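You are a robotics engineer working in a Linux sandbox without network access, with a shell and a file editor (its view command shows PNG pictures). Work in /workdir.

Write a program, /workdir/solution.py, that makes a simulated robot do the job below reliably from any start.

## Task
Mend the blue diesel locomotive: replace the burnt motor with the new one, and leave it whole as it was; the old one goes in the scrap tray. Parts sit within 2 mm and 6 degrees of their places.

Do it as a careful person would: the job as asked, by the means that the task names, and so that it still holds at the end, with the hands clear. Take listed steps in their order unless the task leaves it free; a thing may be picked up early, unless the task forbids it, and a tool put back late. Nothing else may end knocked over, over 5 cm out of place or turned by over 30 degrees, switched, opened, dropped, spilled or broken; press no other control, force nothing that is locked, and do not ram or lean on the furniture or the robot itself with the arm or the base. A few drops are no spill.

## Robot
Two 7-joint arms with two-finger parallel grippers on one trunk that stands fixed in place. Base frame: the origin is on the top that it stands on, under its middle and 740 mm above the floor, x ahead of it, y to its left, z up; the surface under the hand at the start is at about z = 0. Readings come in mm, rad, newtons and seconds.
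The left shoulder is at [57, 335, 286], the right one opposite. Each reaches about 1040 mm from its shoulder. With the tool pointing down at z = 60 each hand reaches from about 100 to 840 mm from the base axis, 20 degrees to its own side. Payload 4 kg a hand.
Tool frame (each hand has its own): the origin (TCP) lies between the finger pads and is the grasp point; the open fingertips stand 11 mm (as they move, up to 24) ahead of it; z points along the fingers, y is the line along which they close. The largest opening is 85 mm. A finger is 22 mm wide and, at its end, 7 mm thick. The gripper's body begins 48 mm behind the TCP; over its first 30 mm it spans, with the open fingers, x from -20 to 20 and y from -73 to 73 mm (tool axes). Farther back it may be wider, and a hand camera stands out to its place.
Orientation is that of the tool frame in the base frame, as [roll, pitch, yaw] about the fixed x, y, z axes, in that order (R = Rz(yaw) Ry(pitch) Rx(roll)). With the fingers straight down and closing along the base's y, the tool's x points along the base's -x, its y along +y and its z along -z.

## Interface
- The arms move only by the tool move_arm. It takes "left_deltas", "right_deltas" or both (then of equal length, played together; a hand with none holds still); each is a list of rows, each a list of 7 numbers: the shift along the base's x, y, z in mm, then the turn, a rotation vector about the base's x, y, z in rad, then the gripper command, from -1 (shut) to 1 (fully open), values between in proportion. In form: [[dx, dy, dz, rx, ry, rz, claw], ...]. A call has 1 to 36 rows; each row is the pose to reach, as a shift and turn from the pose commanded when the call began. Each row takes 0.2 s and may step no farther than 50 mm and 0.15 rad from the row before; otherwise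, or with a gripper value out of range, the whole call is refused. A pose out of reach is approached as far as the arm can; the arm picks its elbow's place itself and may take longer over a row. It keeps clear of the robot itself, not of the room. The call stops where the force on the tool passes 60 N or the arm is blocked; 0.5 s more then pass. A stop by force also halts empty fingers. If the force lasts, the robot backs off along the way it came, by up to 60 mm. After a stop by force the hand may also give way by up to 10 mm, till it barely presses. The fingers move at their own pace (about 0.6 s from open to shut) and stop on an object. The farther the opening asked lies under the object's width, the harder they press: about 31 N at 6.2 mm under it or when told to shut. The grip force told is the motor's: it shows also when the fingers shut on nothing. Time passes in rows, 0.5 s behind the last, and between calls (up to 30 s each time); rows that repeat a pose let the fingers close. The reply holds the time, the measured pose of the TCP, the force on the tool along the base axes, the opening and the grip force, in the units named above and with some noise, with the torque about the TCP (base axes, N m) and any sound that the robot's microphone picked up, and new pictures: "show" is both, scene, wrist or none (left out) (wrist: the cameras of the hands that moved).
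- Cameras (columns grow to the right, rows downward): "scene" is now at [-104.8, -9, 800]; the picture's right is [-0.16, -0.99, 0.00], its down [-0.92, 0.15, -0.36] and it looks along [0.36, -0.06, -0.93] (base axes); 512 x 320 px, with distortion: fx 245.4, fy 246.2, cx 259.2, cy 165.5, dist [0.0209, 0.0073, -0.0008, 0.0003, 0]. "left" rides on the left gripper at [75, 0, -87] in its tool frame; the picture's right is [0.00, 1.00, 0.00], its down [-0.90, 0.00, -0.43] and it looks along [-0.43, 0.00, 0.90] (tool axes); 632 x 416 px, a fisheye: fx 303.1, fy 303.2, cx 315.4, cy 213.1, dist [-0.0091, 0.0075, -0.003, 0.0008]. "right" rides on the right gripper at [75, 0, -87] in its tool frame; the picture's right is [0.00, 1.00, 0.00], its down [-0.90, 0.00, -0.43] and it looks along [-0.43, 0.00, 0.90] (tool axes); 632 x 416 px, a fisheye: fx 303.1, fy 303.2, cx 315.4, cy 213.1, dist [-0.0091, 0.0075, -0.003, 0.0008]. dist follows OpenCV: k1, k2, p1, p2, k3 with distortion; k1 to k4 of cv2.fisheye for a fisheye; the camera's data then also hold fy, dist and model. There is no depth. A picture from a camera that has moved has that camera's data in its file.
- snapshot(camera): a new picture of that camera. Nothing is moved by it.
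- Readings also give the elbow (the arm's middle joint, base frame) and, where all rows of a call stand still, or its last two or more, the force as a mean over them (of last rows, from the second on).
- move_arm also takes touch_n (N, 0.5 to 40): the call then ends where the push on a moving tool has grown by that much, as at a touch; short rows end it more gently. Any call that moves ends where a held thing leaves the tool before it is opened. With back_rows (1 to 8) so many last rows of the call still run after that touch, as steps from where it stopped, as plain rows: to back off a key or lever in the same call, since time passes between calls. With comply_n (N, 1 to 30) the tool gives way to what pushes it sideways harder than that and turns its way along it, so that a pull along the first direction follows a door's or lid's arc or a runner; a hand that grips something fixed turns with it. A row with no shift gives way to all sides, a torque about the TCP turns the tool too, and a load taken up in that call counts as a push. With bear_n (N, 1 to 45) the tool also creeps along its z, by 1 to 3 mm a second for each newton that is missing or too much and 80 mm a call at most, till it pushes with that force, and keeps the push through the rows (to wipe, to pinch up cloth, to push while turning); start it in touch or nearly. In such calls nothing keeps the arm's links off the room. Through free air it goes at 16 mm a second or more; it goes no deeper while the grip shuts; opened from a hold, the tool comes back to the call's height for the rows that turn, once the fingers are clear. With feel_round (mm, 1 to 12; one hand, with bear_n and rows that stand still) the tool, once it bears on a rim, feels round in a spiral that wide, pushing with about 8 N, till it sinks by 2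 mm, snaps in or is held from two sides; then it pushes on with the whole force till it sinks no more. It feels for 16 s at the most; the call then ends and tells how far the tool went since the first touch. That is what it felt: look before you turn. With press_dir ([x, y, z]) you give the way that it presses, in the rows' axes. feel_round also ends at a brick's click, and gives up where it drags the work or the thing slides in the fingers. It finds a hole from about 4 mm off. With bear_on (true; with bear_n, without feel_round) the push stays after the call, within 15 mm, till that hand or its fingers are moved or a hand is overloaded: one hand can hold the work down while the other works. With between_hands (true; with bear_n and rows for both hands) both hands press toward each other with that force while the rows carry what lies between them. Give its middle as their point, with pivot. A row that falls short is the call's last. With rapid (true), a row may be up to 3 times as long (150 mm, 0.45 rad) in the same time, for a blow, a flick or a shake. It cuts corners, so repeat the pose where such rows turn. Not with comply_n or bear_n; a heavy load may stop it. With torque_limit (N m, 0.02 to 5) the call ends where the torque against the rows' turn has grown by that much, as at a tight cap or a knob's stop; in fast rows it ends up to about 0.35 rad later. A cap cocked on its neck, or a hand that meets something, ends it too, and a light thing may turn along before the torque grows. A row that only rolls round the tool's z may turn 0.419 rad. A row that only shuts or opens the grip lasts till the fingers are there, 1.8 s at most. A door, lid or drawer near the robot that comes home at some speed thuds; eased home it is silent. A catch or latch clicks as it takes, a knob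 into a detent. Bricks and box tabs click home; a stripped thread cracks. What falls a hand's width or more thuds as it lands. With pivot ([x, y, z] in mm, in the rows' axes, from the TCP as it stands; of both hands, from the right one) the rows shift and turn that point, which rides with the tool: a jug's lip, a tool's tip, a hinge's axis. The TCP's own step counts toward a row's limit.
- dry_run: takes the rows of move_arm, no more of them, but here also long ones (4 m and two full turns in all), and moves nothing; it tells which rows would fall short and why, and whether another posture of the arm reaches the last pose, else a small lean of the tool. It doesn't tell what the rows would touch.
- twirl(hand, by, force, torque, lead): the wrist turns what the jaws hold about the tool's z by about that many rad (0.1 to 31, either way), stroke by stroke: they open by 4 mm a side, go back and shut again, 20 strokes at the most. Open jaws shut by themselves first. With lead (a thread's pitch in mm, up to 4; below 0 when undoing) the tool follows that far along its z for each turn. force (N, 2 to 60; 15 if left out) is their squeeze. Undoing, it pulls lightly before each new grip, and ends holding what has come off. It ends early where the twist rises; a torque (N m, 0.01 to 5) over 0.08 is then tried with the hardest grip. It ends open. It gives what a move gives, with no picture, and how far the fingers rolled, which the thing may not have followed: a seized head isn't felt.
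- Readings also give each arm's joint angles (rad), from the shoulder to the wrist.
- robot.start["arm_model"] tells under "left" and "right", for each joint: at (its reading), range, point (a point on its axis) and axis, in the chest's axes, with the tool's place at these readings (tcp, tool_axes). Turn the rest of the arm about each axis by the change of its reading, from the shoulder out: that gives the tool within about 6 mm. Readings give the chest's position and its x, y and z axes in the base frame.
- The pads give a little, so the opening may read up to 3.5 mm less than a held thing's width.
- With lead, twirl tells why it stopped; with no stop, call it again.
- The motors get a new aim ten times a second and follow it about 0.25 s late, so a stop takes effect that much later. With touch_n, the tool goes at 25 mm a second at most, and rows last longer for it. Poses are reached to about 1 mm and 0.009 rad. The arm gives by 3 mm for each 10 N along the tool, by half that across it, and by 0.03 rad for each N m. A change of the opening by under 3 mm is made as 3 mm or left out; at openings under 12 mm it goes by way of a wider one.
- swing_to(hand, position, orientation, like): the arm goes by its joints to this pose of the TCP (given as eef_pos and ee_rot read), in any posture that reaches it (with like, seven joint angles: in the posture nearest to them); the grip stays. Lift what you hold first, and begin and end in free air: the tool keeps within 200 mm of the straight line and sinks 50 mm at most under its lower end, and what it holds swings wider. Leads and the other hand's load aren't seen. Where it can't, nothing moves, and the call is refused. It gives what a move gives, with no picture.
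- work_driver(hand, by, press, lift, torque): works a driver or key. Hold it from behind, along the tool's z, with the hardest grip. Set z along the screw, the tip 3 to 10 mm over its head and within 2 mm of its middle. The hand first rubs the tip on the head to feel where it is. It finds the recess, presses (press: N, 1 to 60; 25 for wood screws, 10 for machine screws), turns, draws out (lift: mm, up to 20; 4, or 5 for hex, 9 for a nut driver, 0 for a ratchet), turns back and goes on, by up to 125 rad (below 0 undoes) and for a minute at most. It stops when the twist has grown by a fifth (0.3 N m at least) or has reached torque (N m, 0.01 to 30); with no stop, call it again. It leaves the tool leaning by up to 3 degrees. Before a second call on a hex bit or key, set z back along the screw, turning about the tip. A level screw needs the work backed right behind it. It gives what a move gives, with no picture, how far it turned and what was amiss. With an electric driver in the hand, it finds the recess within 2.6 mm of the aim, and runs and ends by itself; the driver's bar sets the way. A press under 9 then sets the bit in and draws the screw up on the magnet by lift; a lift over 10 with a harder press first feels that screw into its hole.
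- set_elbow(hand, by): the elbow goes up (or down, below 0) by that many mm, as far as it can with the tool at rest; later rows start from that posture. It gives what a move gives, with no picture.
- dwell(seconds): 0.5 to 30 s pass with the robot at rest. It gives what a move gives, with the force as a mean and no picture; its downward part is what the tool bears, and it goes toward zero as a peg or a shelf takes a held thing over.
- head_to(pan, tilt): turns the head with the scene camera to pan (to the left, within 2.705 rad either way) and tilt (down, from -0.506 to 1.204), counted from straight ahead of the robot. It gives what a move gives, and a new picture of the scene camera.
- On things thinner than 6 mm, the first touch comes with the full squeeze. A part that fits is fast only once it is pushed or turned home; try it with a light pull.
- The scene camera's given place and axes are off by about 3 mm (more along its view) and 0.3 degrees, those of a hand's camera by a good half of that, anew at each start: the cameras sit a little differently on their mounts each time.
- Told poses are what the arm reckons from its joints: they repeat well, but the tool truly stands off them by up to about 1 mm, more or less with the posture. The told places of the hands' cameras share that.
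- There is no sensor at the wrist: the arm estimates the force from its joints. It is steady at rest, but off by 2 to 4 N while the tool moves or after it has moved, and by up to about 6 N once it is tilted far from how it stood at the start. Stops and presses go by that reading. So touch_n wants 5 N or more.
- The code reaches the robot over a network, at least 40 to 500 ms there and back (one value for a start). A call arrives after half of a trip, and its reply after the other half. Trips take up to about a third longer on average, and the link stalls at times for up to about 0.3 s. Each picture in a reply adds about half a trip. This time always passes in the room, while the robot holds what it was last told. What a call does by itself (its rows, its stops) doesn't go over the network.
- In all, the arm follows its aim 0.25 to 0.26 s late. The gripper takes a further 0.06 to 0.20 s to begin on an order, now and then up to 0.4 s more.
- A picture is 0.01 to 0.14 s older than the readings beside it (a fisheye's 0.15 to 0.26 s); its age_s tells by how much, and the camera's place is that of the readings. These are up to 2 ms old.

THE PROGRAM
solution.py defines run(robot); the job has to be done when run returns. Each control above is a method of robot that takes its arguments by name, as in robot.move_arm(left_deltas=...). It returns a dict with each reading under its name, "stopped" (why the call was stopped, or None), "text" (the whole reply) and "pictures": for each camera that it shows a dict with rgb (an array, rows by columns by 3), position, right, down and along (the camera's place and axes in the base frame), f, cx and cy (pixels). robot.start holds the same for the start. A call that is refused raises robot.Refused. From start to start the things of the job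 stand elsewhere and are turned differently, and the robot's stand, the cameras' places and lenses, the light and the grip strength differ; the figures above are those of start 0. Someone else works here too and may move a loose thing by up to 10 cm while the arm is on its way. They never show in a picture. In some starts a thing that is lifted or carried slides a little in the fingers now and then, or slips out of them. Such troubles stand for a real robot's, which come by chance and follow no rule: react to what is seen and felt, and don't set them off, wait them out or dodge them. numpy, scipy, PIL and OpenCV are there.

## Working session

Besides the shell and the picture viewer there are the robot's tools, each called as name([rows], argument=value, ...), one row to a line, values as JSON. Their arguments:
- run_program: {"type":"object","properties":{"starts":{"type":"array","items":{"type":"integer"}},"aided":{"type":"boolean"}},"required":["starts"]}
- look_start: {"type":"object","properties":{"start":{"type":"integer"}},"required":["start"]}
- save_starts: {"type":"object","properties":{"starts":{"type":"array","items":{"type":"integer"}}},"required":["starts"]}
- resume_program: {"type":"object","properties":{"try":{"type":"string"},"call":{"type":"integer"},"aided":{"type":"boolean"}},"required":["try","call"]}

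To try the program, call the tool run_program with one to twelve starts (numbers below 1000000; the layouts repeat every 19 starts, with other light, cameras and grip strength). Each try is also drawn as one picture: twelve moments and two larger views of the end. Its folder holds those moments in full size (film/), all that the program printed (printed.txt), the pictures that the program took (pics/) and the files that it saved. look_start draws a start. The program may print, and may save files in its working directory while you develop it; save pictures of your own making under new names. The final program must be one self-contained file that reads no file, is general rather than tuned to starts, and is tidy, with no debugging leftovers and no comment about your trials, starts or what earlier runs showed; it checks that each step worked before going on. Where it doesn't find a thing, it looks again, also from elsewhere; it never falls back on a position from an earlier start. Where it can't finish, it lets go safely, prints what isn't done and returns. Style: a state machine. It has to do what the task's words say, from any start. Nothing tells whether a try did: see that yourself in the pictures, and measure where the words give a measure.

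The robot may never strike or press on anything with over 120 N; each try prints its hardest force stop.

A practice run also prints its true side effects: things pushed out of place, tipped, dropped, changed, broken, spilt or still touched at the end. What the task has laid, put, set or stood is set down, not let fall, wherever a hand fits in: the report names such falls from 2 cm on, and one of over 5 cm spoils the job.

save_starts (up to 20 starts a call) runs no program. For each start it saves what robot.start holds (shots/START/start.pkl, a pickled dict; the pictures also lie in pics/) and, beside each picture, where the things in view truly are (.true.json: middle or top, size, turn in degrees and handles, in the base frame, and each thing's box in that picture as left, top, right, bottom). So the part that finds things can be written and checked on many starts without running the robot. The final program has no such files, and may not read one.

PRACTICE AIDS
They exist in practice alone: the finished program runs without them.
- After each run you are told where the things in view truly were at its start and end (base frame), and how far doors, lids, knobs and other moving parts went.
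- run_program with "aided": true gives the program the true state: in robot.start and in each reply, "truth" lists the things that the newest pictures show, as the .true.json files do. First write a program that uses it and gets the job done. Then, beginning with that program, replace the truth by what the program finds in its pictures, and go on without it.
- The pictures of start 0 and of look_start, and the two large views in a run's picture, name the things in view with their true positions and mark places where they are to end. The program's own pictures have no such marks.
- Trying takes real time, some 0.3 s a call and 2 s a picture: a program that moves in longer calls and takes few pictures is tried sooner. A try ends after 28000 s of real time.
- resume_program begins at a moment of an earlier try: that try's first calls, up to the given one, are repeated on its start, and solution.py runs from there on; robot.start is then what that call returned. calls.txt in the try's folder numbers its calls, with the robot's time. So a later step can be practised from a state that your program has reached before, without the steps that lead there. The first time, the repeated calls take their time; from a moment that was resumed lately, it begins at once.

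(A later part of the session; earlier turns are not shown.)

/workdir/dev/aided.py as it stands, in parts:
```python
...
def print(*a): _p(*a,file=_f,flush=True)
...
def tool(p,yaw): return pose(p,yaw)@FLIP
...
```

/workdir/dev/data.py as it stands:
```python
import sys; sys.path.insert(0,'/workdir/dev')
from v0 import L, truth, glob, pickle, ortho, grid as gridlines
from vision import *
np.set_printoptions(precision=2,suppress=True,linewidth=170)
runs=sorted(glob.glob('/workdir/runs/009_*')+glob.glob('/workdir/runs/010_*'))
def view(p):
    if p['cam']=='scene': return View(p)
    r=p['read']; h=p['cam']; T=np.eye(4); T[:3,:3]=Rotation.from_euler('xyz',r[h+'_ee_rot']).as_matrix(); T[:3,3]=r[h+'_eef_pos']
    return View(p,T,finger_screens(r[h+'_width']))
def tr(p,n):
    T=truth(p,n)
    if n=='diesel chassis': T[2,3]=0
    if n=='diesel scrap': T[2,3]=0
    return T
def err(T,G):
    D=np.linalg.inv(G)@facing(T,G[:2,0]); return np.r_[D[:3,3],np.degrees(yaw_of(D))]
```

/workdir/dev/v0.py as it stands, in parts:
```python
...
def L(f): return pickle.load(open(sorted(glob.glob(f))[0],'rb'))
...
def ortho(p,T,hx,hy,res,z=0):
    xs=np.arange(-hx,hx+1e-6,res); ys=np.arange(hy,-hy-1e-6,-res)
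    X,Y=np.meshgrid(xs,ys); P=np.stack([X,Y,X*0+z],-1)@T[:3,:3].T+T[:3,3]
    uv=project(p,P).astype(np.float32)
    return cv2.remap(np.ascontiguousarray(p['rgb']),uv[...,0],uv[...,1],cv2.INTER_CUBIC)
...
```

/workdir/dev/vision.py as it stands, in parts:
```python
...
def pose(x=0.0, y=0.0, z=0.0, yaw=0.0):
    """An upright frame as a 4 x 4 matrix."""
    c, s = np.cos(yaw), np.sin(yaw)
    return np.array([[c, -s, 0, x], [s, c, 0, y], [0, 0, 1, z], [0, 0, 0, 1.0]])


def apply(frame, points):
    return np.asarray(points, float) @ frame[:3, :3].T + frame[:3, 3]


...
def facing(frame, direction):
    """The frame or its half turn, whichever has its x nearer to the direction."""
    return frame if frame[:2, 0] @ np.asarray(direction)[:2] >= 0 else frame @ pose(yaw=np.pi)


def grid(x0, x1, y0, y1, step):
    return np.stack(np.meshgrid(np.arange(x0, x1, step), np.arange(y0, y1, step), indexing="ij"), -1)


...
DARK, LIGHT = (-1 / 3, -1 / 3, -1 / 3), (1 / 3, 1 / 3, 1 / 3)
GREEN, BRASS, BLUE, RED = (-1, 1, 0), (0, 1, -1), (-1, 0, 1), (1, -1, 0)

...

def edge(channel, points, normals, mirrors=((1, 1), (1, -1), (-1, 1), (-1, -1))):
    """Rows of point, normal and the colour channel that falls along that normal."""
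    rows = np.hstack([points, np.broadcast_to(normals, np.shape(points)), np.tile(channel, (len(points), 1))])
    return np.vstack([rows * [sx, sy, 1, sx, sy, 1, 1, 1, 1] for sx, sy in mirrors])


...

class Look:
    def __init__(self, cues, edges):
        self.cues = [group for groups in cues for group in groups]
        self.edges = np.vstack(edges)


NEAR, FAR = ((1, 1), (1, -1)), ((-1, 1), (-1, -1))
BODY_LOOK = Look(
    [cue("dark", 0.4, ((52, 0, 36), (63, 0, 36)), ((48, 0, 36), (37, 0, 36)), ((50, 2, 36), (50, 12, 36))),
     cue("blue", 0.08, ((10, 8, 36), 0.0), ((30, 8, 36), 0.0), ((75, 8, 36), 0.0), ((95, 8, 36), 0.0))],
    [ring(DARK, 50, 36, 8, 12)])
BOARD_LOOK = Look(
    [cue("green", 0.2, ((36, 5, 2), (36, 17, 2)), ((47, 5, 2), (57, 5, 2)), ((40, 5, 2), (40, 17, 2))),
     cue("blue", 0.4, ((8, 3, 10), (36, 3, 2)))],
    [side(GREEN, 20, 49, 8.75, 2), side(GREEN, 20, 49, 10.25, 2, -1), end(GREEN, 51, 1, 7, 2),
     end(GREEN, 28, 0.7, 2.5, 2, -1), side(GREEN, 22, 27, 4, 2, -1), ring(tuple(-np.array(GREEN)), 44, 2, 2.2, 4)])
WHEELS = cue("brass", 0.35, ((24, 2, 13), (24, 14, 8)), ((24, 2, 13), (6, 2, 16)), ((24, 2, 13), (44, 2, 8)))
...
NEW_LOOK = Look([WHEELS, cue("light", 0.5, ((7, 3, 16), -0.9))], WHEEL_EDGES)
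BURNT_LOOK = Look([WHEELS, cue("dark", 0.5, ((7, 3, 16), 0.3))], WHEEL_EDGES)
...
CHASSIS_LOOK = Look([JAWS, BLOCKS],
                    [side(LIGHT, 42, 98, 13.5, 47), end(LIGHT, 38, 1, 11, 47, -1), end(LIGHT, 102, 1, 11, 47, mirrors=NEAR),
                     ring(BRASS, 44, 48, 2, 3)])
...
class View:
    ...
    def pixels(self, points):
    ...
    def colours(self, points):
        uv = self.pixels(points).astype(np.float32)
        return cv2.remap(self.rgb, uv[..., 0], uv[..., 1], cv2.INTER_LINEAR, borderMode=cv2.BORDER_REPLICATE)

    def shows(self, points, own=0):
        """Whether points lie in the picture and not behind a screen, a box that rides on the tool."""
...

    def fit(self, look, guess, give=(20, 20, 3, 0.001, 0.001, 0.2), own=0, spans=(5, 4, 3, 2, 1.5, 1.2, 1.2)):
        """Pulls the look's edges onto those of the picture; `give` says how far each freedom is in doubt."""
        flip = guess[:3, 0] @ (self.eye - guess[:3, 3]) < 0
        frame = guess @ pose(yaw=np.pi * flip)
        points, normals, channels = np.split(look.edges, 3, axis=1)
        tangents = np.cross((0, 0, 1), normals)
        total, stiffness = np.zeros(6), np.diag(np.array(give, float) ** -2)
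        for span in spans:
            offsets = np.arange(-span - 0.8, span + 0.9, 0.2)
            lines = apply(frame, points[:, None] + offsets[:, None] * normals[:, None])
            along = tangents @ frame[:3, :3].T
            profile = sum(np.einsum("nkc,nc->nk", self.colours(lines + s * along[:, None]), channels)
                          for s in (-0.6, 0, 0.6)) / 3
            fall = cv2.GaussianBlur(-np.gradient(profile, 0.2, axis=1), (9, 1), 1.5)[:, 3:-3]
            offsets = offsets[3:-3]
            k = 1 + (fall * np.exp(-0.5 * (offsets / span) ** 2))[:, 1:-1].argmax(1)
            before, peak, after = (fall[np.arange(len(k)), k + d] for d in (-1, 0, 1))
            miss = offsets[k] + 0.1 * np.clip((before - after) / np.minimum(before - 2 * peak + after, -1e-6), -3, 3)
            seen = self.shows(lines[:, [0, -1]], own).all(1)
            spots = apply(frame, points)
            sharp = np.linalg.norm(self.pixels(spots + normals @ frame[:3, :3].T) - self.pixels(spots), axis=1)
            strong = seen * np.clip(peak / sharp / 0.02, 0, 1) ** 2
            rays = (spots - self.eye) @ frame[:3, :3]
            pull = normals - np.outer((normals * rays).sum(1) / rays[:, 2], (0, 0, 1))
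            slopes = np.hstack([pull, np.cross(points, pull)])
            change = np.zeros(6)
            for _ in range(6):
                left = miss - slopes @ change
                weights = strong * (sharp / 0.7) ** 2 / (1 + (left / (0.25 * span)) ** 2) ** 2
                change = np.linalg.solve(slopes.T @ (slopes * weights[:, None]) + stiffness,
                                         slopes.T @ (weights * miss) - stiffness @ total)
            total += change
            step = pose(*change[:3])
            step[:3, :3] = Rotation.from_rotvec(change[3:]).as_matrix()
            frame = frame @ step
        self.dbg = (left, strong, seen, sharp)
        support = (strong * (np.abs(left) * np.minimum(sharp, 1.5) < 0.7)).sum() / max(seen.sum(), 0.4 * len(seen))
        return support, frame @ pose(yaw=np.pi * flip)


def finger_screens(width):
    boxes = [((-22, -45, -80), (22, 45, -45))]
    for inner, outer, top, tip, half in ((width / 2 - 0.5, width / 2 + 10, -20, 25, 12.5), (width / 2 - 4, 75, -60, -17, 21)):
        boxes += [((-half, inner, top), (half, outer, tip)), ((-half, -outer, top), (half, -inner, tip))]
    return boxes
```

View /tmp/a.png

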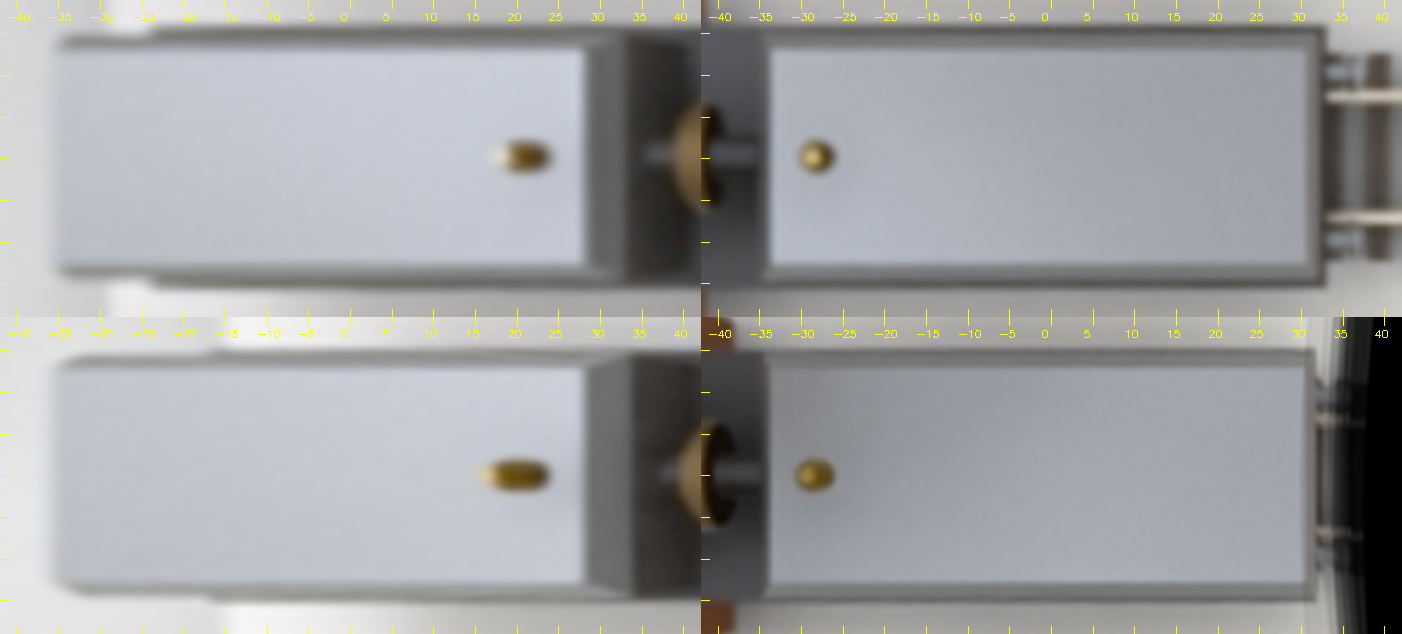

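```bash
cd /workdir; python3 - <<'E'
import re
s=open('dev/vision.py').read()
a=s.index('def edge('); b=s.index('class Look')
s=s[:a]+'''def edge(channel, points, normals, tangents=None, ends=(1, -1)):
    """Rows of point, normal, tangent and the colour channel that falls along the normal; mirrored to both sides."""
    normals = np.broadcast_to(normals, np.shape(points))
    tangents = np.cross((0, 0, 1), normals) if tangents is None else tangents
    rows = np.hstack([points, normals, tangents, np.tile(channel, (len(points), 1))])
    return np.vstack([rows * ([sx, sy, 1] * 3 + [1, 1, 1]) for sx in ends for sy in (1, -1)])


def side(channel, x0, x1, y, z, out=1):
    return edge(channel, np.linspace((x0, y, z), (x1, y, z), int((x1 - x0) / 4) + 2), (0, out, 0))


def end(channel, x, y0, y1, z, out=1, ends=(1, -1)):
    return edge(channel, np.linspace((x, y0, z), (x, y1, z), int((y1 - y0) / 1.5) + 1), (out, 0, 0), ends=ends)


def ring(channel, x, z, radius, degrees, ends=(1, -1)):
    angles = np.radians(degrees)
    normals = np.c_[np.cos(angles), np.sin(angles), 0 * angles]
    return edge(channel, normals * radius + (x, 0, z), normals, ends=ends)


def wheel_rim(x, out, degrees, ends=(1, -1)):
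    s, c = np.sin(np.radians(degrees)), np.cos(np.radians(degrees))
    return edge(BRASS, np.c_[0 * s + x, 7 * s, 8 + 7 * c], (out, 0, 0), np.c_[0 * s, c, -s], ends)


'''+s[b:]
s=s.replace("NEAR, FAR = ((1, 1), (1, -1)), ((-1, 1), (-1, -1))","NEAR, FAR = (1,), (-1,)")
s=s.replace("[ring(DARK, 50, 36, 8, 12)]","[ring(DARK, 50, 36, 8, np.arange(7.5, 180, 15))]")
s=re.sub(r"    \[side\(GREEN, 20, 49, 8.75.*?\]\)\nWHEELS",'''    [side(GOLD, 20, 48, 10.3, 1.7), side(GOLD, 20, 48, 8.7, 1.7, -1), end(GOLD, 17, 9.5, 9.5, 1.7, -1),
     end(GREEN, 51, 1, 7, 1.6), end(GREEN, 29, 0.7, 2.3, 2.4, -1), side(GREEN, 23, 27, 4, 2.4, -1),
     ring(HOLE, 44, 1.6, 2.4, (20, 60, 90))])
WHEELS''',s,flags=re.S)
s=re.sub(r"WHEEL_EDGES = .*?\nNEW_LOOK",'''WHEEL_EDGES = [side(BRASS, 21, 27, 7, 8), wheel_rim(19, -1, (5, 18, 31, 44)), wheel_rim(29, 1, (5, 18, 31, 44), FAR),
               wheel_rim(29, 1, (125, 138), NEAR)]
NEW_LOOK''',s,flags=re.S)
s=re.sub(r"\[side\(LIGHT, 42, 98, 13.5.*?\]\)\nTRAY",'''[side(LIGHT, 42, 98, 13, 47), end(LIGHT, 38, 1, 11.5, 47, -1), end(LIGHT, 102.8, 1, 11.5, 47, ends=NEAR),
                     ring(BRASS, 44, 47.3, 2, (0, 40, 80), NEAR), ring(BRASS, 44, 47.3, 2, (100, 140, 180), FAR)])
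TRAY''',s,flags=re.S)
s=s.replace("GREEN, BRASS, BLUE, RED = (-1, 1, 0), (0, 1, -1), (-1, 0, 1), (1, -1, 0)","GREEN, HOLE, GOLD, BRASS, RED = (-1, 1, 0), (0.5, -1, 0), (1, 0, 0), (0, 1, -1), (1, -1, 0)")
s=s.replace('''points, normals, channels = np.split(look.edges, 3, axis=1)
        tangents = np.cross((0, 0, 1), normals)
        total, stiffness = np.zeros(6), np.diag(np.array(give, float) ** -2)''','''points, normals, tangents, channels = np.split(look.edges, 4, axis=1)
        flanks = np.abs(normals[:, 1:2]) > 0.99
        total, stiffness = np.zeros(7), np.diag(np.array([*give, 0.5]) ** -2)''')
s=s.replace('''            pull = normals - np.outer((normals * rays).sum(1) / rays[:, 2], (0, 0, 1))
            slopes = np.hstack([pull, np.cross(points, pull)])
            change = np.zeros(6)''','''            pull = np.cross(tangents, rays)
            pull /= (pull * normals).sum(1, keepdims=True)
            slopes = np.hstack([pull, np.cross(points, pull), flanks])
            change, total[6] = np.zeros(7), 0''')
s=s.replace("Rotation.from_rotvec(change[3:])","Rotation.from_rotvec(change[3:6])")
open('dev/vision.py','w').write(s)
E
cat > /tmp/t.py <<'E'
import sys,time; sys.path.insert(0,'dev')
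from data import *
rng=np.random.default_rng(0)
def fits(r,tag,n,look,k=0):
    p=L(sorted(glob.glob(r+'/*'+tag+'.pkl'))[k]); v=view(p); G=tr(p,n); q,T=v.fit(look,G@pose(*rng.normal(0,1,2),0,rng.normal(0,.02))); return p,v,facing(T,v.eye-T[:3,3]),q
D={};Q={};RS={}
for r in runs:
    if 'start13' in r: continue
    p,v,B,G=fits(r,'locobo_near','locomotive body',BODY_LOOK)
    for tag,n,look,dz in [('circbo_far','circuit board',BOARD_LOOK,18),('circbo_near','circuit board',BOARD_LOOK,18),('circbo_grip','circuit board',BOARD_LOOK,18),('burnmo_far','diesel chassis',CHASSIS_LOOK,-29),('burnmo_near','diesel chassis',CHASSIS_LOOK,-29),('burnmo_far','burnt motor',BURNT_LOOK,0),('burnmo_near','burnt motor',BURNT_LOOK,0)]:
        p,v,T,q=fits(r,tag,n,look); D.setdefault((tag,n),[]).append(err(T,B@pose(z=dz))); Q.setdefault((tag,n),[]).append(q)
    try:
        p,v,T,q=fits(r,'newmo_near','new motor',NEW_LOOK)
        for tag in ('newmo_far','newmo_grip'):
            p,v,T2,q=fits(r,tag,'new motor',NEW_LOOK); D.setdefault(tag,[]).append(err(T2,T)); Q.setdefault(tag,[]).append(q)
        p,v,T,q=fits(r,'newmo_placed','new motor',NEW_LOOK); p,v,C,_=fits(r,'newmo_placed','diesel chassis',CHASSIS_LOOK)
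        D.setdefault('seated',[]).append(err(T,C@pose(z=29))); Q.setdefault('seated',[]).append(q)
    except IndexError: pass
for k,a in D.items(): print(k,np.median(a,0),np.std(a,0),'q',np.sort(Q[k])[[0,len(a)//2]])
E
python3 /tmp/t.py
```

```text
('circbo_far', 'circuit board') [-0.06  0.39 -0.72  0.02] [0.23 0.64 0.29 1.35] q [0.35 0.97]
('circbo_near', 'circuit board') [ 0.03  0.14 -0.06  0.01] [0.19 0.19 0.41 0.04] q [0.92 0.97]
('circbo_grip', 'circuit board') [ 0.11  0.23  0.3  -0.03] [0.17 0.26 0.3  0.07] q [0.92 0.95]
('burnmo_far', 'diesel chassis') [ 0.23  0.18 -0.04  0.  ] [0.73 0.35 1.81 0.05] q [0.7  0.85]
('burnmo_near', 'diesel chassis') [ 0.24  0.03 -0.14  0.01] [1.1  0.39 2.79 0.05] q [0.72 0.92]
('burnmo_far', 'burnt motor') [-1.39  0.29 -2.8   0.16] [0.54 0.38 0.89 0.32] q [0.57 0.8 ]
('burnmo_near', 'burnt motor') [-1.53  0.13 -2.42  0.02] [0.31 0.19 0.69 0.28] q [0.62 0.76]
newmo_far [ 0.58  0.14 -0.66 -0.06] [1.   0.27 0.57 0.17] q [0.75 0.85]
newmo_grip [ 0.08 -0.17  0.2   0.21] [0.87 0.63 0.34 0.4 ] q [0.86 0.97]
seated [-0.93  0.03 -0.94  0.07] [1.84 0.33 1.45 0.51] q [0.59 0.84]
```

```bash
cd /workdir; python3 - <<'E'
s=open('dev/vision.py').read()
a=s.index('    def fit('); b=s.index('def finger_screens')
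s=s[:a]+'''    def probe(self, look, frame, span, own):
        """For each edge point: how its channel falls across the edge, and how the edge shifts with the frame."""
        points, normals, tangents, channels = np.split(look.edges, 4, axis=1)
        offsets = np.arange(-span - 0.6, span + 0.7, 0.2)
        lines = points[:, None] + offsets[:, None] * normals[:, None]
        profile = sum(np.einsum("nkc,nc->nk", self.colours(apply(frame, lines + s * tangents[:, None])), channels)
                      for s in (-0.6, 0, 0.6)) / 3
        fall = cv2.GaussianBlur(-np.gradient(profile, 0.2, axis=1), (9, 1), 1.5)[:, 3:-3]
        shown = self.shows(apply(frame, lines[:, 3:-3]), own)
        spots = apply(frame, points)
        sharp = np.linalg.norm(self.pixels(apply(frame, points + normals)) - self.pixels(spots), axis=1)
        pull = np.cross(tangents, (spots - self.eye) @ frame[:3, :3])
        pull /= (pull * normals).sum(1, keepdims=True)
        return offsets[3:-3], fall * shown / sharp[:, None], shown.all(1), sharp, np.hstack([pull, np.cross(points, pull)])

    def fit(self, look, guess, doubt=(5, 5, 3, 1e-3, 1e-3, 0.07), own=0):
        """Pulls the look's edges onto the picture's. Gives the share of them that match, and the frame."""
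        flip = pose(yaw=np.pi * (guess[:3, 0] @ (self.eye - guess[:3, 3]) < 0))
        frame, doubt, total = guess @ flip, np.array(doubt), np.zeros(6)

        def moved(change):
            step = pose(*change[:3])
            step[:3, :3] = Rotation.from_rotvec(change[3:6]).as_matrix()
            return frame @ step

        for freedoms, width in (([1, 5], 1.3), ([0, 2], 1.6), ([1, 5], 0.4), ([0, 2], 0.6)):
            offsets, fall, _, sharp, slopes = self.probe(look, frame, 14, own)
            merit = cv2.GaussianBlur(np.sqrt(np.maximum(fall, 0)), (15, 1), 2 * width) * sharp[:, None]
            trials = np.zeros((41 * 41, 6))
            trials[:, freedoms] = (grid(-20, 21, -20, 21, 1).reshape(-1, 2) / 20) * width * doubt[freedoms]
            index = np.clip(np.rint((trials @ slopes.T - offsets[0]) / 0.2).astype(int), 0, len(offsets) - 1)
            sums = merit[np.arange(len(merit)), index].sum(1)
            change = trials[(sums * (1 - 0.01 * (((trials + total) / doubt) ** 2).sum(1))).argmax()]
            frame, total = moved(change), total + change
        flanks = np.abs(look.edges[:, 4:5]) > 0.99
        stiffness = np.diag(np.r_[doubt, 0.5] ** -2)
        for span in (1.6, 1.2, 1.2):
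            offsets, fall, seen, sharp, slopes = self.probe(look, frame, span, own)
            k = 1 + (fall * np.exp(-0.5 * (offsets / span) ** 2))[:, 1:-1].argmax(1)
            before, peak, after = (fall[np.arange(len(k)), k + d] for d in (-1, 0, 1))
            miss = offsets[k] + 0.1 * np.clip((before - after) / np.minimum(before - 2 * peak + after, -1e-6), -3, 3)
            strong = seen * np.clip(peak / 0.02, 0, 1) ** 2
            slopes, change = np.hstack([slopes, flanks]), np.zeros(7)
            for _ in range(6):
                left = miss - slopes @ change
                weights = strong * (sharp / 0.7) ** 2 / (1 + (left / (0.4 * span)) ** 2) ** 2
                change = np.linalg.solve(slopes.T @ (slopes * weights[:, None]) + stiffness,
                                         slopes.T @ (weights * miss) - stiffness @ np.r_[total, 0])
            frame, total = moved(change), total + change[:6]
        self.dbg = (left, strong, seen, sharp, miss)
        matched = strong * (np.abs(left) * np.minimum(sharp, 1.5) < 0.7)
        return matched.sum() / max(seen.sum(), 0.4 * len(seen)), frame @ flip


'''+s[b:]
open('dev/vision.py','w').write(s)
E
python3 /tmp/t.py
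cat > /tmp/t2.py <<'E'
import sys,time; sys.path.insert(0,'dev')
from data import *
acc={}
for r in runs:
    if 'start13' in r: continue
    p=L(r+'/*locobo_near.pkl'); v=view(p); q,B=v.fit(BODY_LOOK,tr(p,'locomotive body')); B=facing(B,v.eye-B[:3,3])
    for tag in ('burnmo_far','burnmo_near'):
        p=L(r+'/*'+tag+'.pkl'); v=view(p)
        o,f,seen,sh,sl=v.probe(BURNT_LOOK,B,3,0); acc.setdefault(tag,[]).append(f)
    try: p=L(r+'/*newmo_near.pkl')
    except: continue
    v=view(p); q,T=v.fit(NEW_LOOK,tr(p,'new motor')); T=facing(T,v.eye-T[:3,3])
    for tag in ('newmo_far','newmo_near','newmo_grip'):
        p=L(r+'/*'+tag+'.pkl'); v=view(p)
        o,f,seen,sh,sl=v.probe(NEW_LOOK,T,3,0); acc.setdefault(tag,[]).append(f)
E=BURNT_LOOK.edges
for i in np.where(E[:,1]>0)[0]:
    print(E[i,:4],'  '.join(f'{np.median([o[x[i].argmax()] for x in a]):5.1f} ({np.median([x[i].max() for x in a]):.3f})' for a in acc.values()))
E
python3 /tmp/t2.py
```

```text
('circbo_far', 'circuit board') [-0.04  0.4  -0.74  0.02] [0.2  0.28 0.27 0.05] q [0.91 0.97]
('circbo_near', 'circuit board') [ 0.04  0.15 -0.08  0.01] [0.2  0.19 0.41 0.04] q [0.93 0.98]
('circbo_grip', 'circuit board') [0.09 0.24 0.18 0.01] [0.17 0.25 0.27 0.06] q [0.92 0.97]
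('burnmo_far', 'diesel chassis') [ 0.13  0.18 -0.07  0.  ] [0.59 0.29 1.14 0.04] q [0.65 0.9 ]
('burnmo_near', 'diesel chassis') [ 0.    0.03 -0.17  0.01] [0.33 0.19 0.79 0.03] q [0.7  0.92]
('burnmo_far', 'burnt motor') [-1.53  0.37 -3.12  0.2 ] [0.59 0.39 0.97 0.26] q [0.6  0.82]
('burnmo_near', 'burnt motor') [-1.62  0.12 -2.47 -0.05] [0.32 0.18 0.64 0.23] q [0.7  0.76]
newmo_far [ 0.28  0.15 -0.9   0.01] [0.39 0.25 0.69 0.17] q [0.78 0.88]
newmo_grip [ 0.07 -0.14  0.33  0.2 ] [0.26 0.63 0.23 0.37] q [0.87 0.95]
seated [-0.65  0.11 -1.24 -0.06] [0.56 0.26 0.96 0.4 ] q [0.6  0.86]
[21.  7.  8.  0.]  -0.2 (0.039)   -0.2 (0.030)   -0.2 (0.116)   -0.2 (0.089)   -0.2 (0.081)
[24.  7.  8.  0.]  -0.2 (0.040)   -0.2 (0.031)   -0.2 (0.121)   -0.2 (0.091)   -0.2 (0.084)
[27.  7.  8.  0.]   0.0 (0.033)    0.0 (0.022)   -0.2 (0.116)   -0.2 (0.089)   -0.2 (0.086)
[-21.   7.   8.  -0.]   0.2 (0.025)    0.4 (0.011)   -0.2 (0.091)    0.0 (0.017)   -0.4 (0.010)
[-24.   7.   8.  -0.]  -0.4 (0.043)   -0.2 (0.031)   -0.2 (0.124)   -0.2 (0.090)   -0.2 (0.070)
[-27.   7.   8.  -0.]  -0.2 (0.038)   -0.6 (0.032)   -0.4 (0.117)   -0.4 (0.107)   -0.6 (0.089)
[19.    0.61 14.97 -1.  ]   0.0 (0.046)    0.6 (0.040)   -0.4 (0.104)    0.0 (0.090)    0.2 (0.075)
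[19.    2.16 14.66 -1.  ]   0.4 (0.038)    0.4 (0.035)   -0.2 (0.106)    0.0 (0.085)    0.0 (0.077)
[19.    3.61 14.   -1.  ]   0.6 (0.036)    0.6 (0.031)   -0.6 (0.112)    0.0 (0.083)    0.0 (0.078)
[19.    4.86 13.04 -1.  ]   0.6 (0.029)    0.4 (0.027)   -0.8 (0.102)    0.0 (0.079)    0.0 (0.070)
[-19.     0.61  14.97   1.  ]   0.8 (0.054)    0.6 (0.057)    1.4 (0.095)    0.0 (0.145)   -0.2 (0.153)
[-19.     2.16  14.66   1.  ]   1.0 (0.054)    0.6 (0.057)    1.8 (0.095)    0.0 (0.144)    0.0 (0.127)
[-19.     3.61  14.     1.  ]   0.8 (0.046)    0.6 (0.045)    1.4 (0.089)    0.0 (0.104)    0.0 (0.105)
[-19.     4.86  13.04   1.  ]   0.4 (0.033)    0.2 (0.030)    1.6 (0.079)    0.6 (0.078)   -0.2 (0.077)
[-29.     0.61  14.97  -1.  ]  -0.4 (0.051)   -0.2 (0.048)   -0.6 (0.136)    0.4 (0.119)    0.6 (0.117)
[-29.     2.16  14.66  -1.  ]  -0.2 (0.045)    0.2 (0.041)   -0.6 (0.129)    0.2 (0.120)    0.2 (0.131)
[-29.     3.61  14.    -1.  ]  -0.4 (0.036)    0.2 (0.032)   -0.8 (0.135)    0.0 (0.125)    0.2 (0.109)
[-29.     4.86  13.04  -1.  ]  -0.2 (0.030)    0.2 (0.027)   -0.8 (0.123)    0.0 (0.103)    0.0 (0.084)
[29.    5.73  3.98  1.  ]  -1.6 (0.028)   -3.0 (0.024)   -0.4 (0.085)   -0.2 (0.057)   -0.4 (0.061)
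[29.    4.68  2.8   1.  ]  -2.4 (0.034)   -3.0 (0.013)   -0.8 (0.090)    0.0 (0.062)   -0.2 (0.061)
```

```bash
cd /workdir; python3 - <<'E'
import re
s=open('dev/vision.py').read()
s=re.sub(r"WHEEL_EDGES = .*?\nNEW_LOOK",'''WHEEL_EDGES = [side(BRASS, 22, 27, 6.8, 8), wheel_rim(18.5, -1, NEAR), wheel_rim(29, 1, FAR)]
NEW_LOOK''',s,flags=re.S)
s=s.replace('''def wheel_rim(x, out, degrees, ends=(1, -1)):
    s, c = np.sin(np.radians(degrees)), np.cos(np.radians(degrees))''','''def wheel_rim(x, out, ends):
    angles = np.radians((5, 18, 31, 44))
    s, c = np.sin(angles), np.cos(angles)''')
open('dev/vision.py','w').write(s)
E
python3 /tmp/t.py | tail -5
cat > /tmp/t2.py <<'E'
import sys,time; sys.path.insert(0,'dev')
from data import *
import matplotlib; 
E
cat > /tmp/t2.py <<'E'
import sys,time; sys.path.insert(0,'dev')
from data import *
rows=[]
for r in runs:
    if 'start13' in r: continue
    p=L(r+'/*locobo_near.pkl'); v=view(p); q,B=v.fit(BODY_LOOK,tr(p,'locomotive body')); B=facing(B,v.eye-B[:3,3])@pose(z=-29)
    p=L(r+'/*burnmo_far.pkl'); v=view(p); q,T=v.fit(CHASSIS_LOOK,tr(p,'diesel chassis')); print(r[-8:],err(T,B),round(q,2))
    rows.append(ortho(dict(p,rgb=v.rgb),B@pose(31),80,5,0.12,47)); rows.append(ortho(dict(p,rgb=v.rgb),B@pose(31,12),80,5,0.12,47))
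u8=lambda a:(np.clip(a/1.3,0,1)**0.8*255).astype(np.uint8)
cv2.imwrite('/tmp/a.png',np.vstack([gridlines(u8(a[:60]),80,5,0.12,10) if i==0 else u8(a[:60])[...,::-1] for i,a in enumerate(rows[1::2])]))
E
python3 /tmp/t2.py
```

```text
('burnmo_far', 'burnt motor') [-0.43  0.39 -1.28  0.05] [0.61 0.36 1.11 0.24] q [0.79 0.89]
('burnmo_near', 'burnt motor') [-0.36  0.14 -0.45  0.01] [0.38 0.16 0.69 0.18] q [0.82 0.89]
newmo_far [ 0.11  0.15 -0.3  -0.  ] [0.42 0.24 0.61 0.13] q [0.89 1.  ]
newmo_grip [ 0.05 -0.19  0.1   0.2 ] [0.29 0.62 0.31 0.37] q [0.86 1.  ]
seated [ 0.5   0.15  0.56 -0.  ] [0.58 0.27 0.9  0.4 ] q [0.79 0.96]
9_start0 [-0.22  0.18  0.05  0.02] 0.81
9_start8 [ 0.73 -0.41  3.06  0.04] 0.65
0_start1 [-0.17  0.36 -0.22 -0.01] 0.91
_start10 [ 0.14 -0.1  -0.78  0.03] 0.92
_start11 [ 0.07  0.44 -0.78 -0.01] 0.91
_start12 [-0.12  0.11 -0.45 -0.03] 0.9
_start14 [ 0.13  0.14 -0.07 -0.01] 0.87
0_start2 [ 1.26  0.84  1.62 -0.04] 0.77
0_start3 [1.64 0.06 1.53 0.11] 0.83
0_start4 [-0.34  0.2  -0.37  0.  ] 0.95
0_start5 [ 0.45  0.15  1.26 -0.04] 0.8
0_start6 [0.51 0.4  1.14 0.  ] 0.9
0_start9 [-0.34  0.53 -0.67  0.06] 0.97
```

View /tmp/a.png

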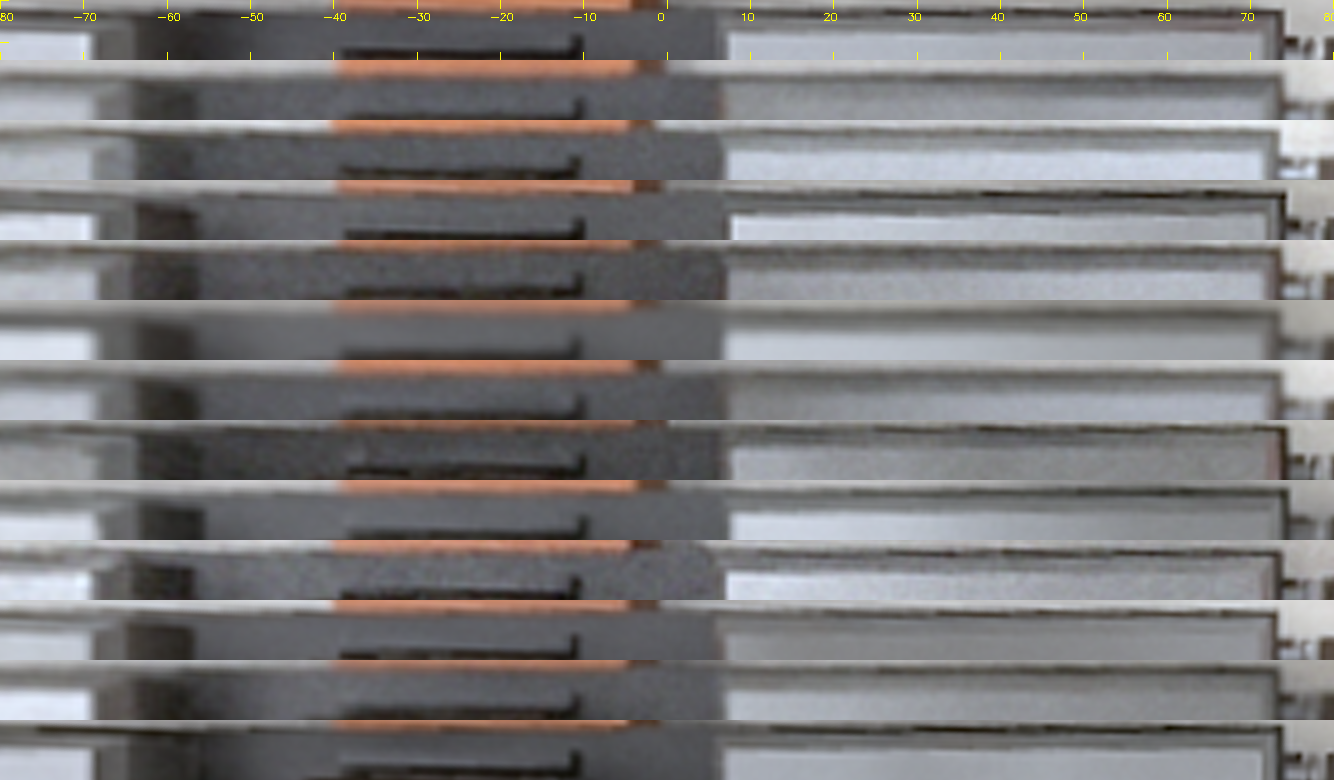

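```bash
cd /workdir; python3 - <<'E'
import re
s=open('dev/vision.py').read()
s=s.replace("side(LIGHT, 42, 98, 13, 47), end(LIGHT, 38, 1, 11.5, 47, -1), end(LIGHT, 102.8, 1, 11.5, 47, ends=NEAR),","side(DARK, 45, 100, 17.3, 29), end(LIGHT, 38, 1, 11.5, 47, -1),")
s=s.replace("wheel_rim(18.5, -1, NEAR)","wheel_rim(18.7, -1, NEAR)")
open('dev/vision.py','w').write(s)
E
python3 /tmp/t.py | tail -7
cat > /tmp/t2.py <<'E'
import sys,time; sys.path.insert(0,'dev')
from data import *
FL=np.diag([1,-1,-1,1.])
D={}
for r in runs:
    if 'start13' in r: continue
    fs=sorted(glob.glob(r+'/*circbo_placed.pkl'))
    if len(fs)>1:
        p=L(fs[1]); v=view(p); q,C=v.fit(CHASSIS_LOOK,tr(p,'diesel chassis'),doubt=(3,3,1,1e-3,1e-3,.05)); q2,B=v.fit(BOARD_LOOK,tr(p,'circuit board')); print(r[-8:],'board on chassis',err(B,C@pose(z=47)),round(q,2),round(q2,2))
    for tag,n,look,h in [('locobo_lift','locomotive body',BODY_LOOK,31),('locobo_carried','locomotive body',BODY_LOOK,31),('circbo_lift','circuit board',BOARD_LOOK,27.5),('circbo_carried','circuit board',BOARD_LOOK,27.5),('burnmo_lift','burnt motor',BURNT_LOOK,29.5),('newmo_lift','new motor',NEW_LOOK,29.5),('newmo_above','new motor',NEW_LOOK,29.5)]:
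        for f in sorted(glob.glob(r+'/*'+tag+'.pkl')):
            p=L(f); v=view(p); G=v.tool@FL@pose(z=-h); q,T=v.fit(look,G,doubt=(3,3,5,1e-3,0.02,0.02))
            M=np.linalg.inv(G)@T
            D.setdefault(r,[]).append(f"{tag[:4]}{tag[-2:]} {q:.2f} {M[0,3]:.1f},{M[1,3]:.1f},{M[2,3]:.1f} p{np.degrees(M[0,2]):.1f} y{np.degrees(M[1,0]):.1f}")
for r in runs[:8]:
    if r in D: print(r[-8:],' | '.join(D[r]))
E
python3 /tmp/t2.py
```

```text
('burnmo_far', 'diesel chassis') [0.19 0.19 0.25 0.02] [0.37 0.35 0.62 0.04] q [0.88 0.94]
('burnmo_near', 'diesel chassis') [0.13 0.05 0.06 0.02] [0.38 0.23 0.42 0.03] q [0.91 0.97]
('burnmo_far', 'burnt motor') [-0.75  0.36 -1.47  0.01] [0.61 0.37 1.19 0.25] q [0.75 0.89]
('burnmo_near', 'burnt motor') [-0.76  0.15 -0.87 -0.04] [0.37 0.17 0.68 0.16] q [0.79 0.9 ]
newmo_far [ 0.13  0.15 -0.45 -0.02] [0.41 0.25 0.59 0.15] q [0.89 1.  ]
newmo_grip [ 0.04 -0.18  0.18  0.22] [0.29 0.62 0.29 0.38] q [0.86 0.96]
seated [ 0.02  0.11 -0.02  0.02] [0.68 0.21 1.09 0.51] q [0.86 0.96]
9_start0 board on chassis [-1.44  0.05 -1.05  0.26] 0.65 0.95
9_start8 board on chassis [ 0.88 -0.1  -1.79  0.34] 0.65 0.98
0_start1 board on chassis [-2.27  0.04  0.99  0.23] 0.63 0.95
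_start10 board on chassis [ 1.4  -0.05 -0.67 -0.04] 0.65 1.0
_start11 board on chassis [-7.26 -0.   -0.77 -0.16] 0.68 0.98
_start14 board on chassis [-1.53 -0.05  1.55  0.14] 0.68 0.98
0_start3 board on chassis [-5.2  -0.06  2.2  -0.25] 0.67 0.97
0_start4 board on chassis [-3.18 -0.11  0.23  0.11] 0.69 0.92
0_start5 board on chassis [ 1.31 -0.1   0.95 -0.3 ] 0.65 0.97
0_start6 board on chassis [-1.81  0.12 -0.04  0.54] 0.69 0.95
0_start9 board on chassis [ 0.58  0.02 -1.9   0.01] 0.65 0.99
9_start0 locoft 1.00 1.5,0.5,0.8 p0.2 y0.1 | locoft 1.00 1.4,0.7,1.1 p0.1 y0.1 | locoed 1.00 1.2,0.8,0.6 p0.2 y0.1 | locoed 1.00 1.6,0.8,0.8 p0.1 y0.1 | circft 0.96 0.4,1.3,0.9 p0.1 y-0.5 | circft 0.86 1.0,1.3,-0.2 p-0.3 y0.3 | circed 0.91 0.2,1.0,0.7 p-0.2 y-0.4 | circed 0.96 1.3,1.0,-0.0 p-0.4 y0.3 | burnft 1.00 1.1,1.3,-0.3 p0.3 y0.1 | newmft 1.00 1.4,0.9,0.1 p0.2 y-0.0 | newmve 0.97 1.2,1.1,-0.3 p0.4 y-0.1
9_start8 locoft 1.00 -2.2,-1.0,2.0 p-0.2 y-0.1 | locoft 1.00 -1.4,-2.4,-0.4 p-0.1 y-0.3 | locoed 1.00 -2.1,-1.0,2.0 p-0.2 y-0.1 | locoed 1.00 -1.5,-2.5,-0.5 p-0.1 y-0.3 | circft 1.00 -1.5,-0.6,2.6 p-0.1 y-0.3 | circft 0.78 -2.4,-3.1,-2.3 p-0.1 y0.2 | circed 0.82 -2.4,-0.4,2.5 p0.3 y-0.2 | circed 0.88 -1.7,-3.1,-1.4 p-0.3 y0.2 | burnft 0.89 -2.4,-0.6,2.0 p-0.1 y0.4 | newmft 0.95 -1.4,-2.9,-1.1 p-0.3 y0.4 | newmve 0.96 -1.8,-3.1,-1.3 p-0.4 y0.3
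0_start1 locoft 1.00 3.6,0.6,2.7 p0.2 y0.1 | locoft 1.00 2.3,0.7,1.4 p0.1 y0.1 | locoed 1.00 3.6,0.7,2.7 p0.3 y0.1 | locoed 1.00 2.3,0.5,1.7 p0.1 y0.1 | circft 0.93 2.7,0.9,2.7 p-0.1 y0.1 | circft 0.85 1.3,0.6,2.0 p0.0 y0.2 | circed 0.86 2.8,0.9,2.6 p0.1 y0.2 | circed 0.94 1.3,1.1,1.8 p-0.2 y0.2 | burnft 1.00 2.6,1.0,0.6 p0.6 y0.1 | newmft 0.96 2.2,0.5,1.1 p0.4 y0.2 | newmve 1.00 1.3,1.1,0.5 p0.4 y0.1
_start10 locoft 1.00 1.0,1.1,1.4 p0.1 y0.1 | locoft 1.00 1.8,1.3,0.9 p0.1 y0.2 | locoed 1.00 0.8,1.4,1.4 p0.1 y0.2 | locoed 1.00 1.9,1.1,0.5 p0.2 y0.1 | circft 0.98 1.2,1.6,0.7 p-0.3 y0.1 | circft 0.88 2.5,1.5,-0.2 p-0.1 y-0.5 | circed 0.92 0.8,1.3,0.6 p-0.1 y0.3 | circed 0.99 3.0,1.8,-0.4 p-0.5 y-0.4 | burnft 0.88 0.5,1.5,-1.0 p0.1 y0.3 | newmft 1.00 2.6,1.7,0.6 p0.5 y-0.3 | newmve 1.00 2.1,1.5,0.8 p0.5 y-0.2
_start11 locoft 1.00 2.0,-0.2,0.6 p0.2 y-0.0 | locoft 1.00 -2.0,3.5,1.6 p-0.1 y0.4 | locoed 1.00 1.7,-0.1,0.2 p0.1 y-0.0 | locoed 1.00 -2.4,3.7,1.5 p-0.1 y0.5 | circft 0.96 2.9,0.3,0.3 p-0.3 y-0.2 | circft 0.77 -2.6,3.9,-0.0 p-0.2 y-0.2 | circed 0.82 2.0,-0.1,0.2 p-0.0 y-0.1 | circed 0.89 -2.4,3.7,0.3 p-0.0 y-0.2 | burnft 0.89 0.8,0.2,-0.7 p0.6 y-0.2 | newmft 0.96 -2.3,3.8,1.7 p-0.3 y-0.1 | newmve 0.97 -2.6,3.9,1.5 p-0.3 y-0.1
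_start12 locoft 1.00 0.6,0.6,0.2 p0.1 y0.1 | locoed 1.00 0.6,0.1,-3.4 p0.2 y0.0 | circft 0.89 0.8,0.8,0.6 p0.1 y-0.1 | circed 0.81 0.7,1.1,-0.1 p0.4 y-0.1 | burnft 0.92 -0.6,0.6,-0.6 p-0.1 y-0.1 | newmft 0.37 6.4,-2.2,-7.7 p0.4 y-0.0
_start14 locoft 1.00 -0.0,-0.4,1.9 p-0.1 y-0.1 | locoft 1.00 0.8,-0.3,-1.7 p0.2 y-0.0 | locoed 1.00 -0.2,-0.4,1.6 p-0.1 y-0.0 | locoed 1.00 1.0,-0.5,-2.0 p0.1 y-0.1 | circft 0.93 -0.6,-0.5,2.1 p-0.0 y0.0 | circft 0.82 -0.2,-0.4,-0.1 p0.4 y-0.1 | circed 0.83 -0.5,-0.3,2.2 p0.4 y-0.0 | circed 0.93 0.3,-0.3,-0.4 p-0.3 y-0.1 | burnft 1.00 -1.6,-0.2,1.1 p-0.0 y-0.0 | newmft 0.96 1.2,-0.4,0.9 p0.3 y0.0 | newmve 1.00 -0.0,-0.4,0.2 p0.4 y-0.1
```

```bash
cd /workdir; cat > /tmp/t2.py <<'E'
import sys,time; sys.path.insert(0,'dev')
from data import *
FL=np.diag([1,-1,-1,1.])
TIPS=Look([],[side(DARK,1,8,42.5,11,-1)])
for r in runs:
    out=[]
    for tag in ('over','locobo_far','burnmo_placed'):
        try: p=L(r+'/*'+tag+'.pkl')
        except: continue
        v=view(p); v.screens=[]; q,T=v.fit(TIPS,v.tool,doubt=(1e-3,5,2,1e-3,1e-3,1e-3)); M=np.linalg.inv(v.tool)@T; out.append(f'{q:.2f} y {-M[1,3]:.2f} z {M[2,3]:.1f} sw {np.mean(v.dbg[4]):.1f}')
    p=L(r+'/*locobo_lift.pkl'); v=view(p); G=v.tool@FL@pose(z=-31); q,T=v.fit(BODY_LOOK,G,doubt=(3,3,5,1e-3,0.02,0.02)); M=np.linalg.inv(G)@T
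    print(r[-8:],' | '.join(out),'   body',M[:3,3])
E
python3 /tmp/t2.py
```

```text
9_start0 1.00 y 0.73 z -0.7 sw -0.1 | 1.00 y 1.19 z -0.6 sw -0.1 | 1.00 y 0.48 z -0.8 sw -0.1    body [1.49 0.55 0.84]
9_start8 0.50 y 0.57 z 0.2 sw -0.2 | 0.92 y -0.72 z -2.1 sw -0.4 | 0.87 y -0.95 z -2.1 sw -0.3    body [-2.24 -1.02  1.96]
0_start1 1.00 y 0.33 z -2.2 sw -0.8 | 0.52 y -0.52 z 0.4 sw 0.1 | 0.51 y 2.31 z -0.1 sw 0.3    body [3.57 0.62 2.72]
_start10 1.00 y 1.25 z -0.5 sw -0.1 | 1.00 y 1.18 z -0.3 sw -0.1 | 1.00 y 1.56 z -0.8 sw -0.1    body [1.02 1.14 1.36]
_start11 0.83 y 0.05 z -0.4 sw -0.1 | 0.83 y 0.24 z -0.6 sw -0.2 | 0.92 y 0.04 z -0.8 sw -0.2    body [ 1.95 -0.25  0.6 ]
_start12 1.00 y 0.48 z -1.2 sw -0.2 | 0.96 y 0.59 z -0.9 sw -0.2 | 0.92 y 0.70 z -1.1 sw -0.2    body [0.57 0.58 0.2 ]
_start13 1.00 y -0.30 z -1.6 sw -0.3 | 0.83 y -0.75 z -1.5 sw -0.3    body [-1.7  -0.67  0.81]
_start14 1.00 y -0.56 z -2.1 sw -0.3 | 1.00 y -0.26 z -2.0 sw -0.3 | 1.00 y -0.49 z -2.2 sw -0.3    body [-0.01 -0.44  1.93]
0_start2 1.00 y 1.43 z 0.7 sw 0.1 | 1.00 y 1.55 z 0.8 sw 0.1 | 1.00 y 1.97 z 0.6 sw 0.1    body [-1.63  1.3  -9.39]
0_start3 1.00 y 1.10 z -1.8 sw -0.3 | 1.00 y 1.51 z -1.9 sw -0.3 | 1.00 y 0.86 z -2.0 sw -0.3    body [-0.15  1.04  2.75]
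0_start4 1.00 y 0.99 z -0.3 sw -0.1 | 1.00 y 1.12 z -0.2 sw -0.0 | 1.00 y 1.40 z -0.3 sw -0.0    body [0.48 1.18 1.08]
0_start5 0.51 y -2.45 z 0.0 sw 0.1 | 0.50 y -2.53 z -0.3 sw -0.1 | 0.42 y -2.27 z -0.4 sw -0.0    body [ 2.53 -0.21  3.92]
0_start6 0.83 y 0.90 z -1.6 sw -0.3 | 0.83 y 1.55 z -1.4 sw -0.3 | 0.83 y 1.16 z -1.4 sw -0.3    body [1.27 0.42 1.51]
0_start9 1.00 y 0.34 z 1.3 sw 0.2 | 1.00 y 0.48 z 1.5 sw 0.2 | 1.00 y 0.54 z 1.3 sw 0.2    body [ 0.18  0.11 -1.74]
```

```bash
cd /workdir; cat > /tmp/t2.py <<'E'
import sys,time,json; sys.path.insert(0,'dev')
from data import *
for s in range(19):
    T={}
    for f in glob.glob(f'shots/{s}/pics/*.true.json'):
        d=json.load(open(f)); d=d if isinstance(d,list) else d.get('things',d)
        for t in d:
            if 'size' in t: T[t['name']]=t
    st=pickle.load(open(f'shots/{s}/start.pkl','rb')); t=T['locomotive leaflet']; F=pose(*t['centre'][:2],0,np.radians(t['yaw']))@pose(0,-89)
    print(s,*[np.round(apply(np.linalg.inv(F),st[h+'_eef_pos'])) for h in ('left','right')],end=' | ' if s%3<2 else '\n')
print([j['range'] for j in st['arm_model']['left']['joints']] if 'joints' in st['arm_model']['left'] else st['arm_model']['left'].keys())
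ims=[]
for r in runs[:6]:
    p=L(r+'/*survey.pkl'); v=view(p); F=tr(p,'locomotive leaflet')@pose(0,-89); R=np.eye(4); R[:3,:3]=Rotation.from_euler('x',60,degrees=True).as_matrix()
    ims.append(gridlines((np.clip(ortho(dict(p,rgb=v.rgb),F@R@pose(0,140),240,180,1.1)/1.5,0,1)*255).astype(np.uint8),240,180,1.1,50))
cv2.imwrite('/tmp/a.png',np.vstack([np.hstack(ims[:3]),np.hstack(ims[3:])]))
E
python3 /tmp/t2.py
```

```text
0 [-320.   40.  270.] [160. -11. 243.] | 1 [-135.  -32.  332.] [226. -40. 338.] | 2 [-245.    8.  313.] [183. -20. 252.]
3 [-106.   -8.  292.] [365. 149. 341.] | 4 [-122.    3.  252.] [177.  37. 271.] | 5 [-141.   54.  258.] [163.  90. 268.]
6 [-180.  -21.  287.] [255. -54. 275.] | 7 [-111.  -14.  321.] [272.  97. 262.] | 8 [-85. 150. 324.] [298. 245. 254.]
9 [-251.  -22.  276.] [235.  30. 272.] | 10 [-287.   69.  256.] [ 85.   8. 345.] | 11 [-160.   37.  324.] [153. -13. 286.]
12 [-422.  142.  252.] [ 96.  47. 336.] | 13 [-179.   59.  333.] [175. 117. 335.] | 14 [-118.  -31.  302.] [298.  60. 261.]
15 [-123.  104.  242.] [292. -36. 284.] | 16 [-340.   38.  333.] [106. -60. 313.] | 17 [-66. -40. 271.] [259. -28. 322.]
18 [-403.   15.  318.] [103.  48. 250.] | dict_keys(['at', 'range', 'point', 'axis', 'slides', 'tcp', 'tool_axes'])
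```

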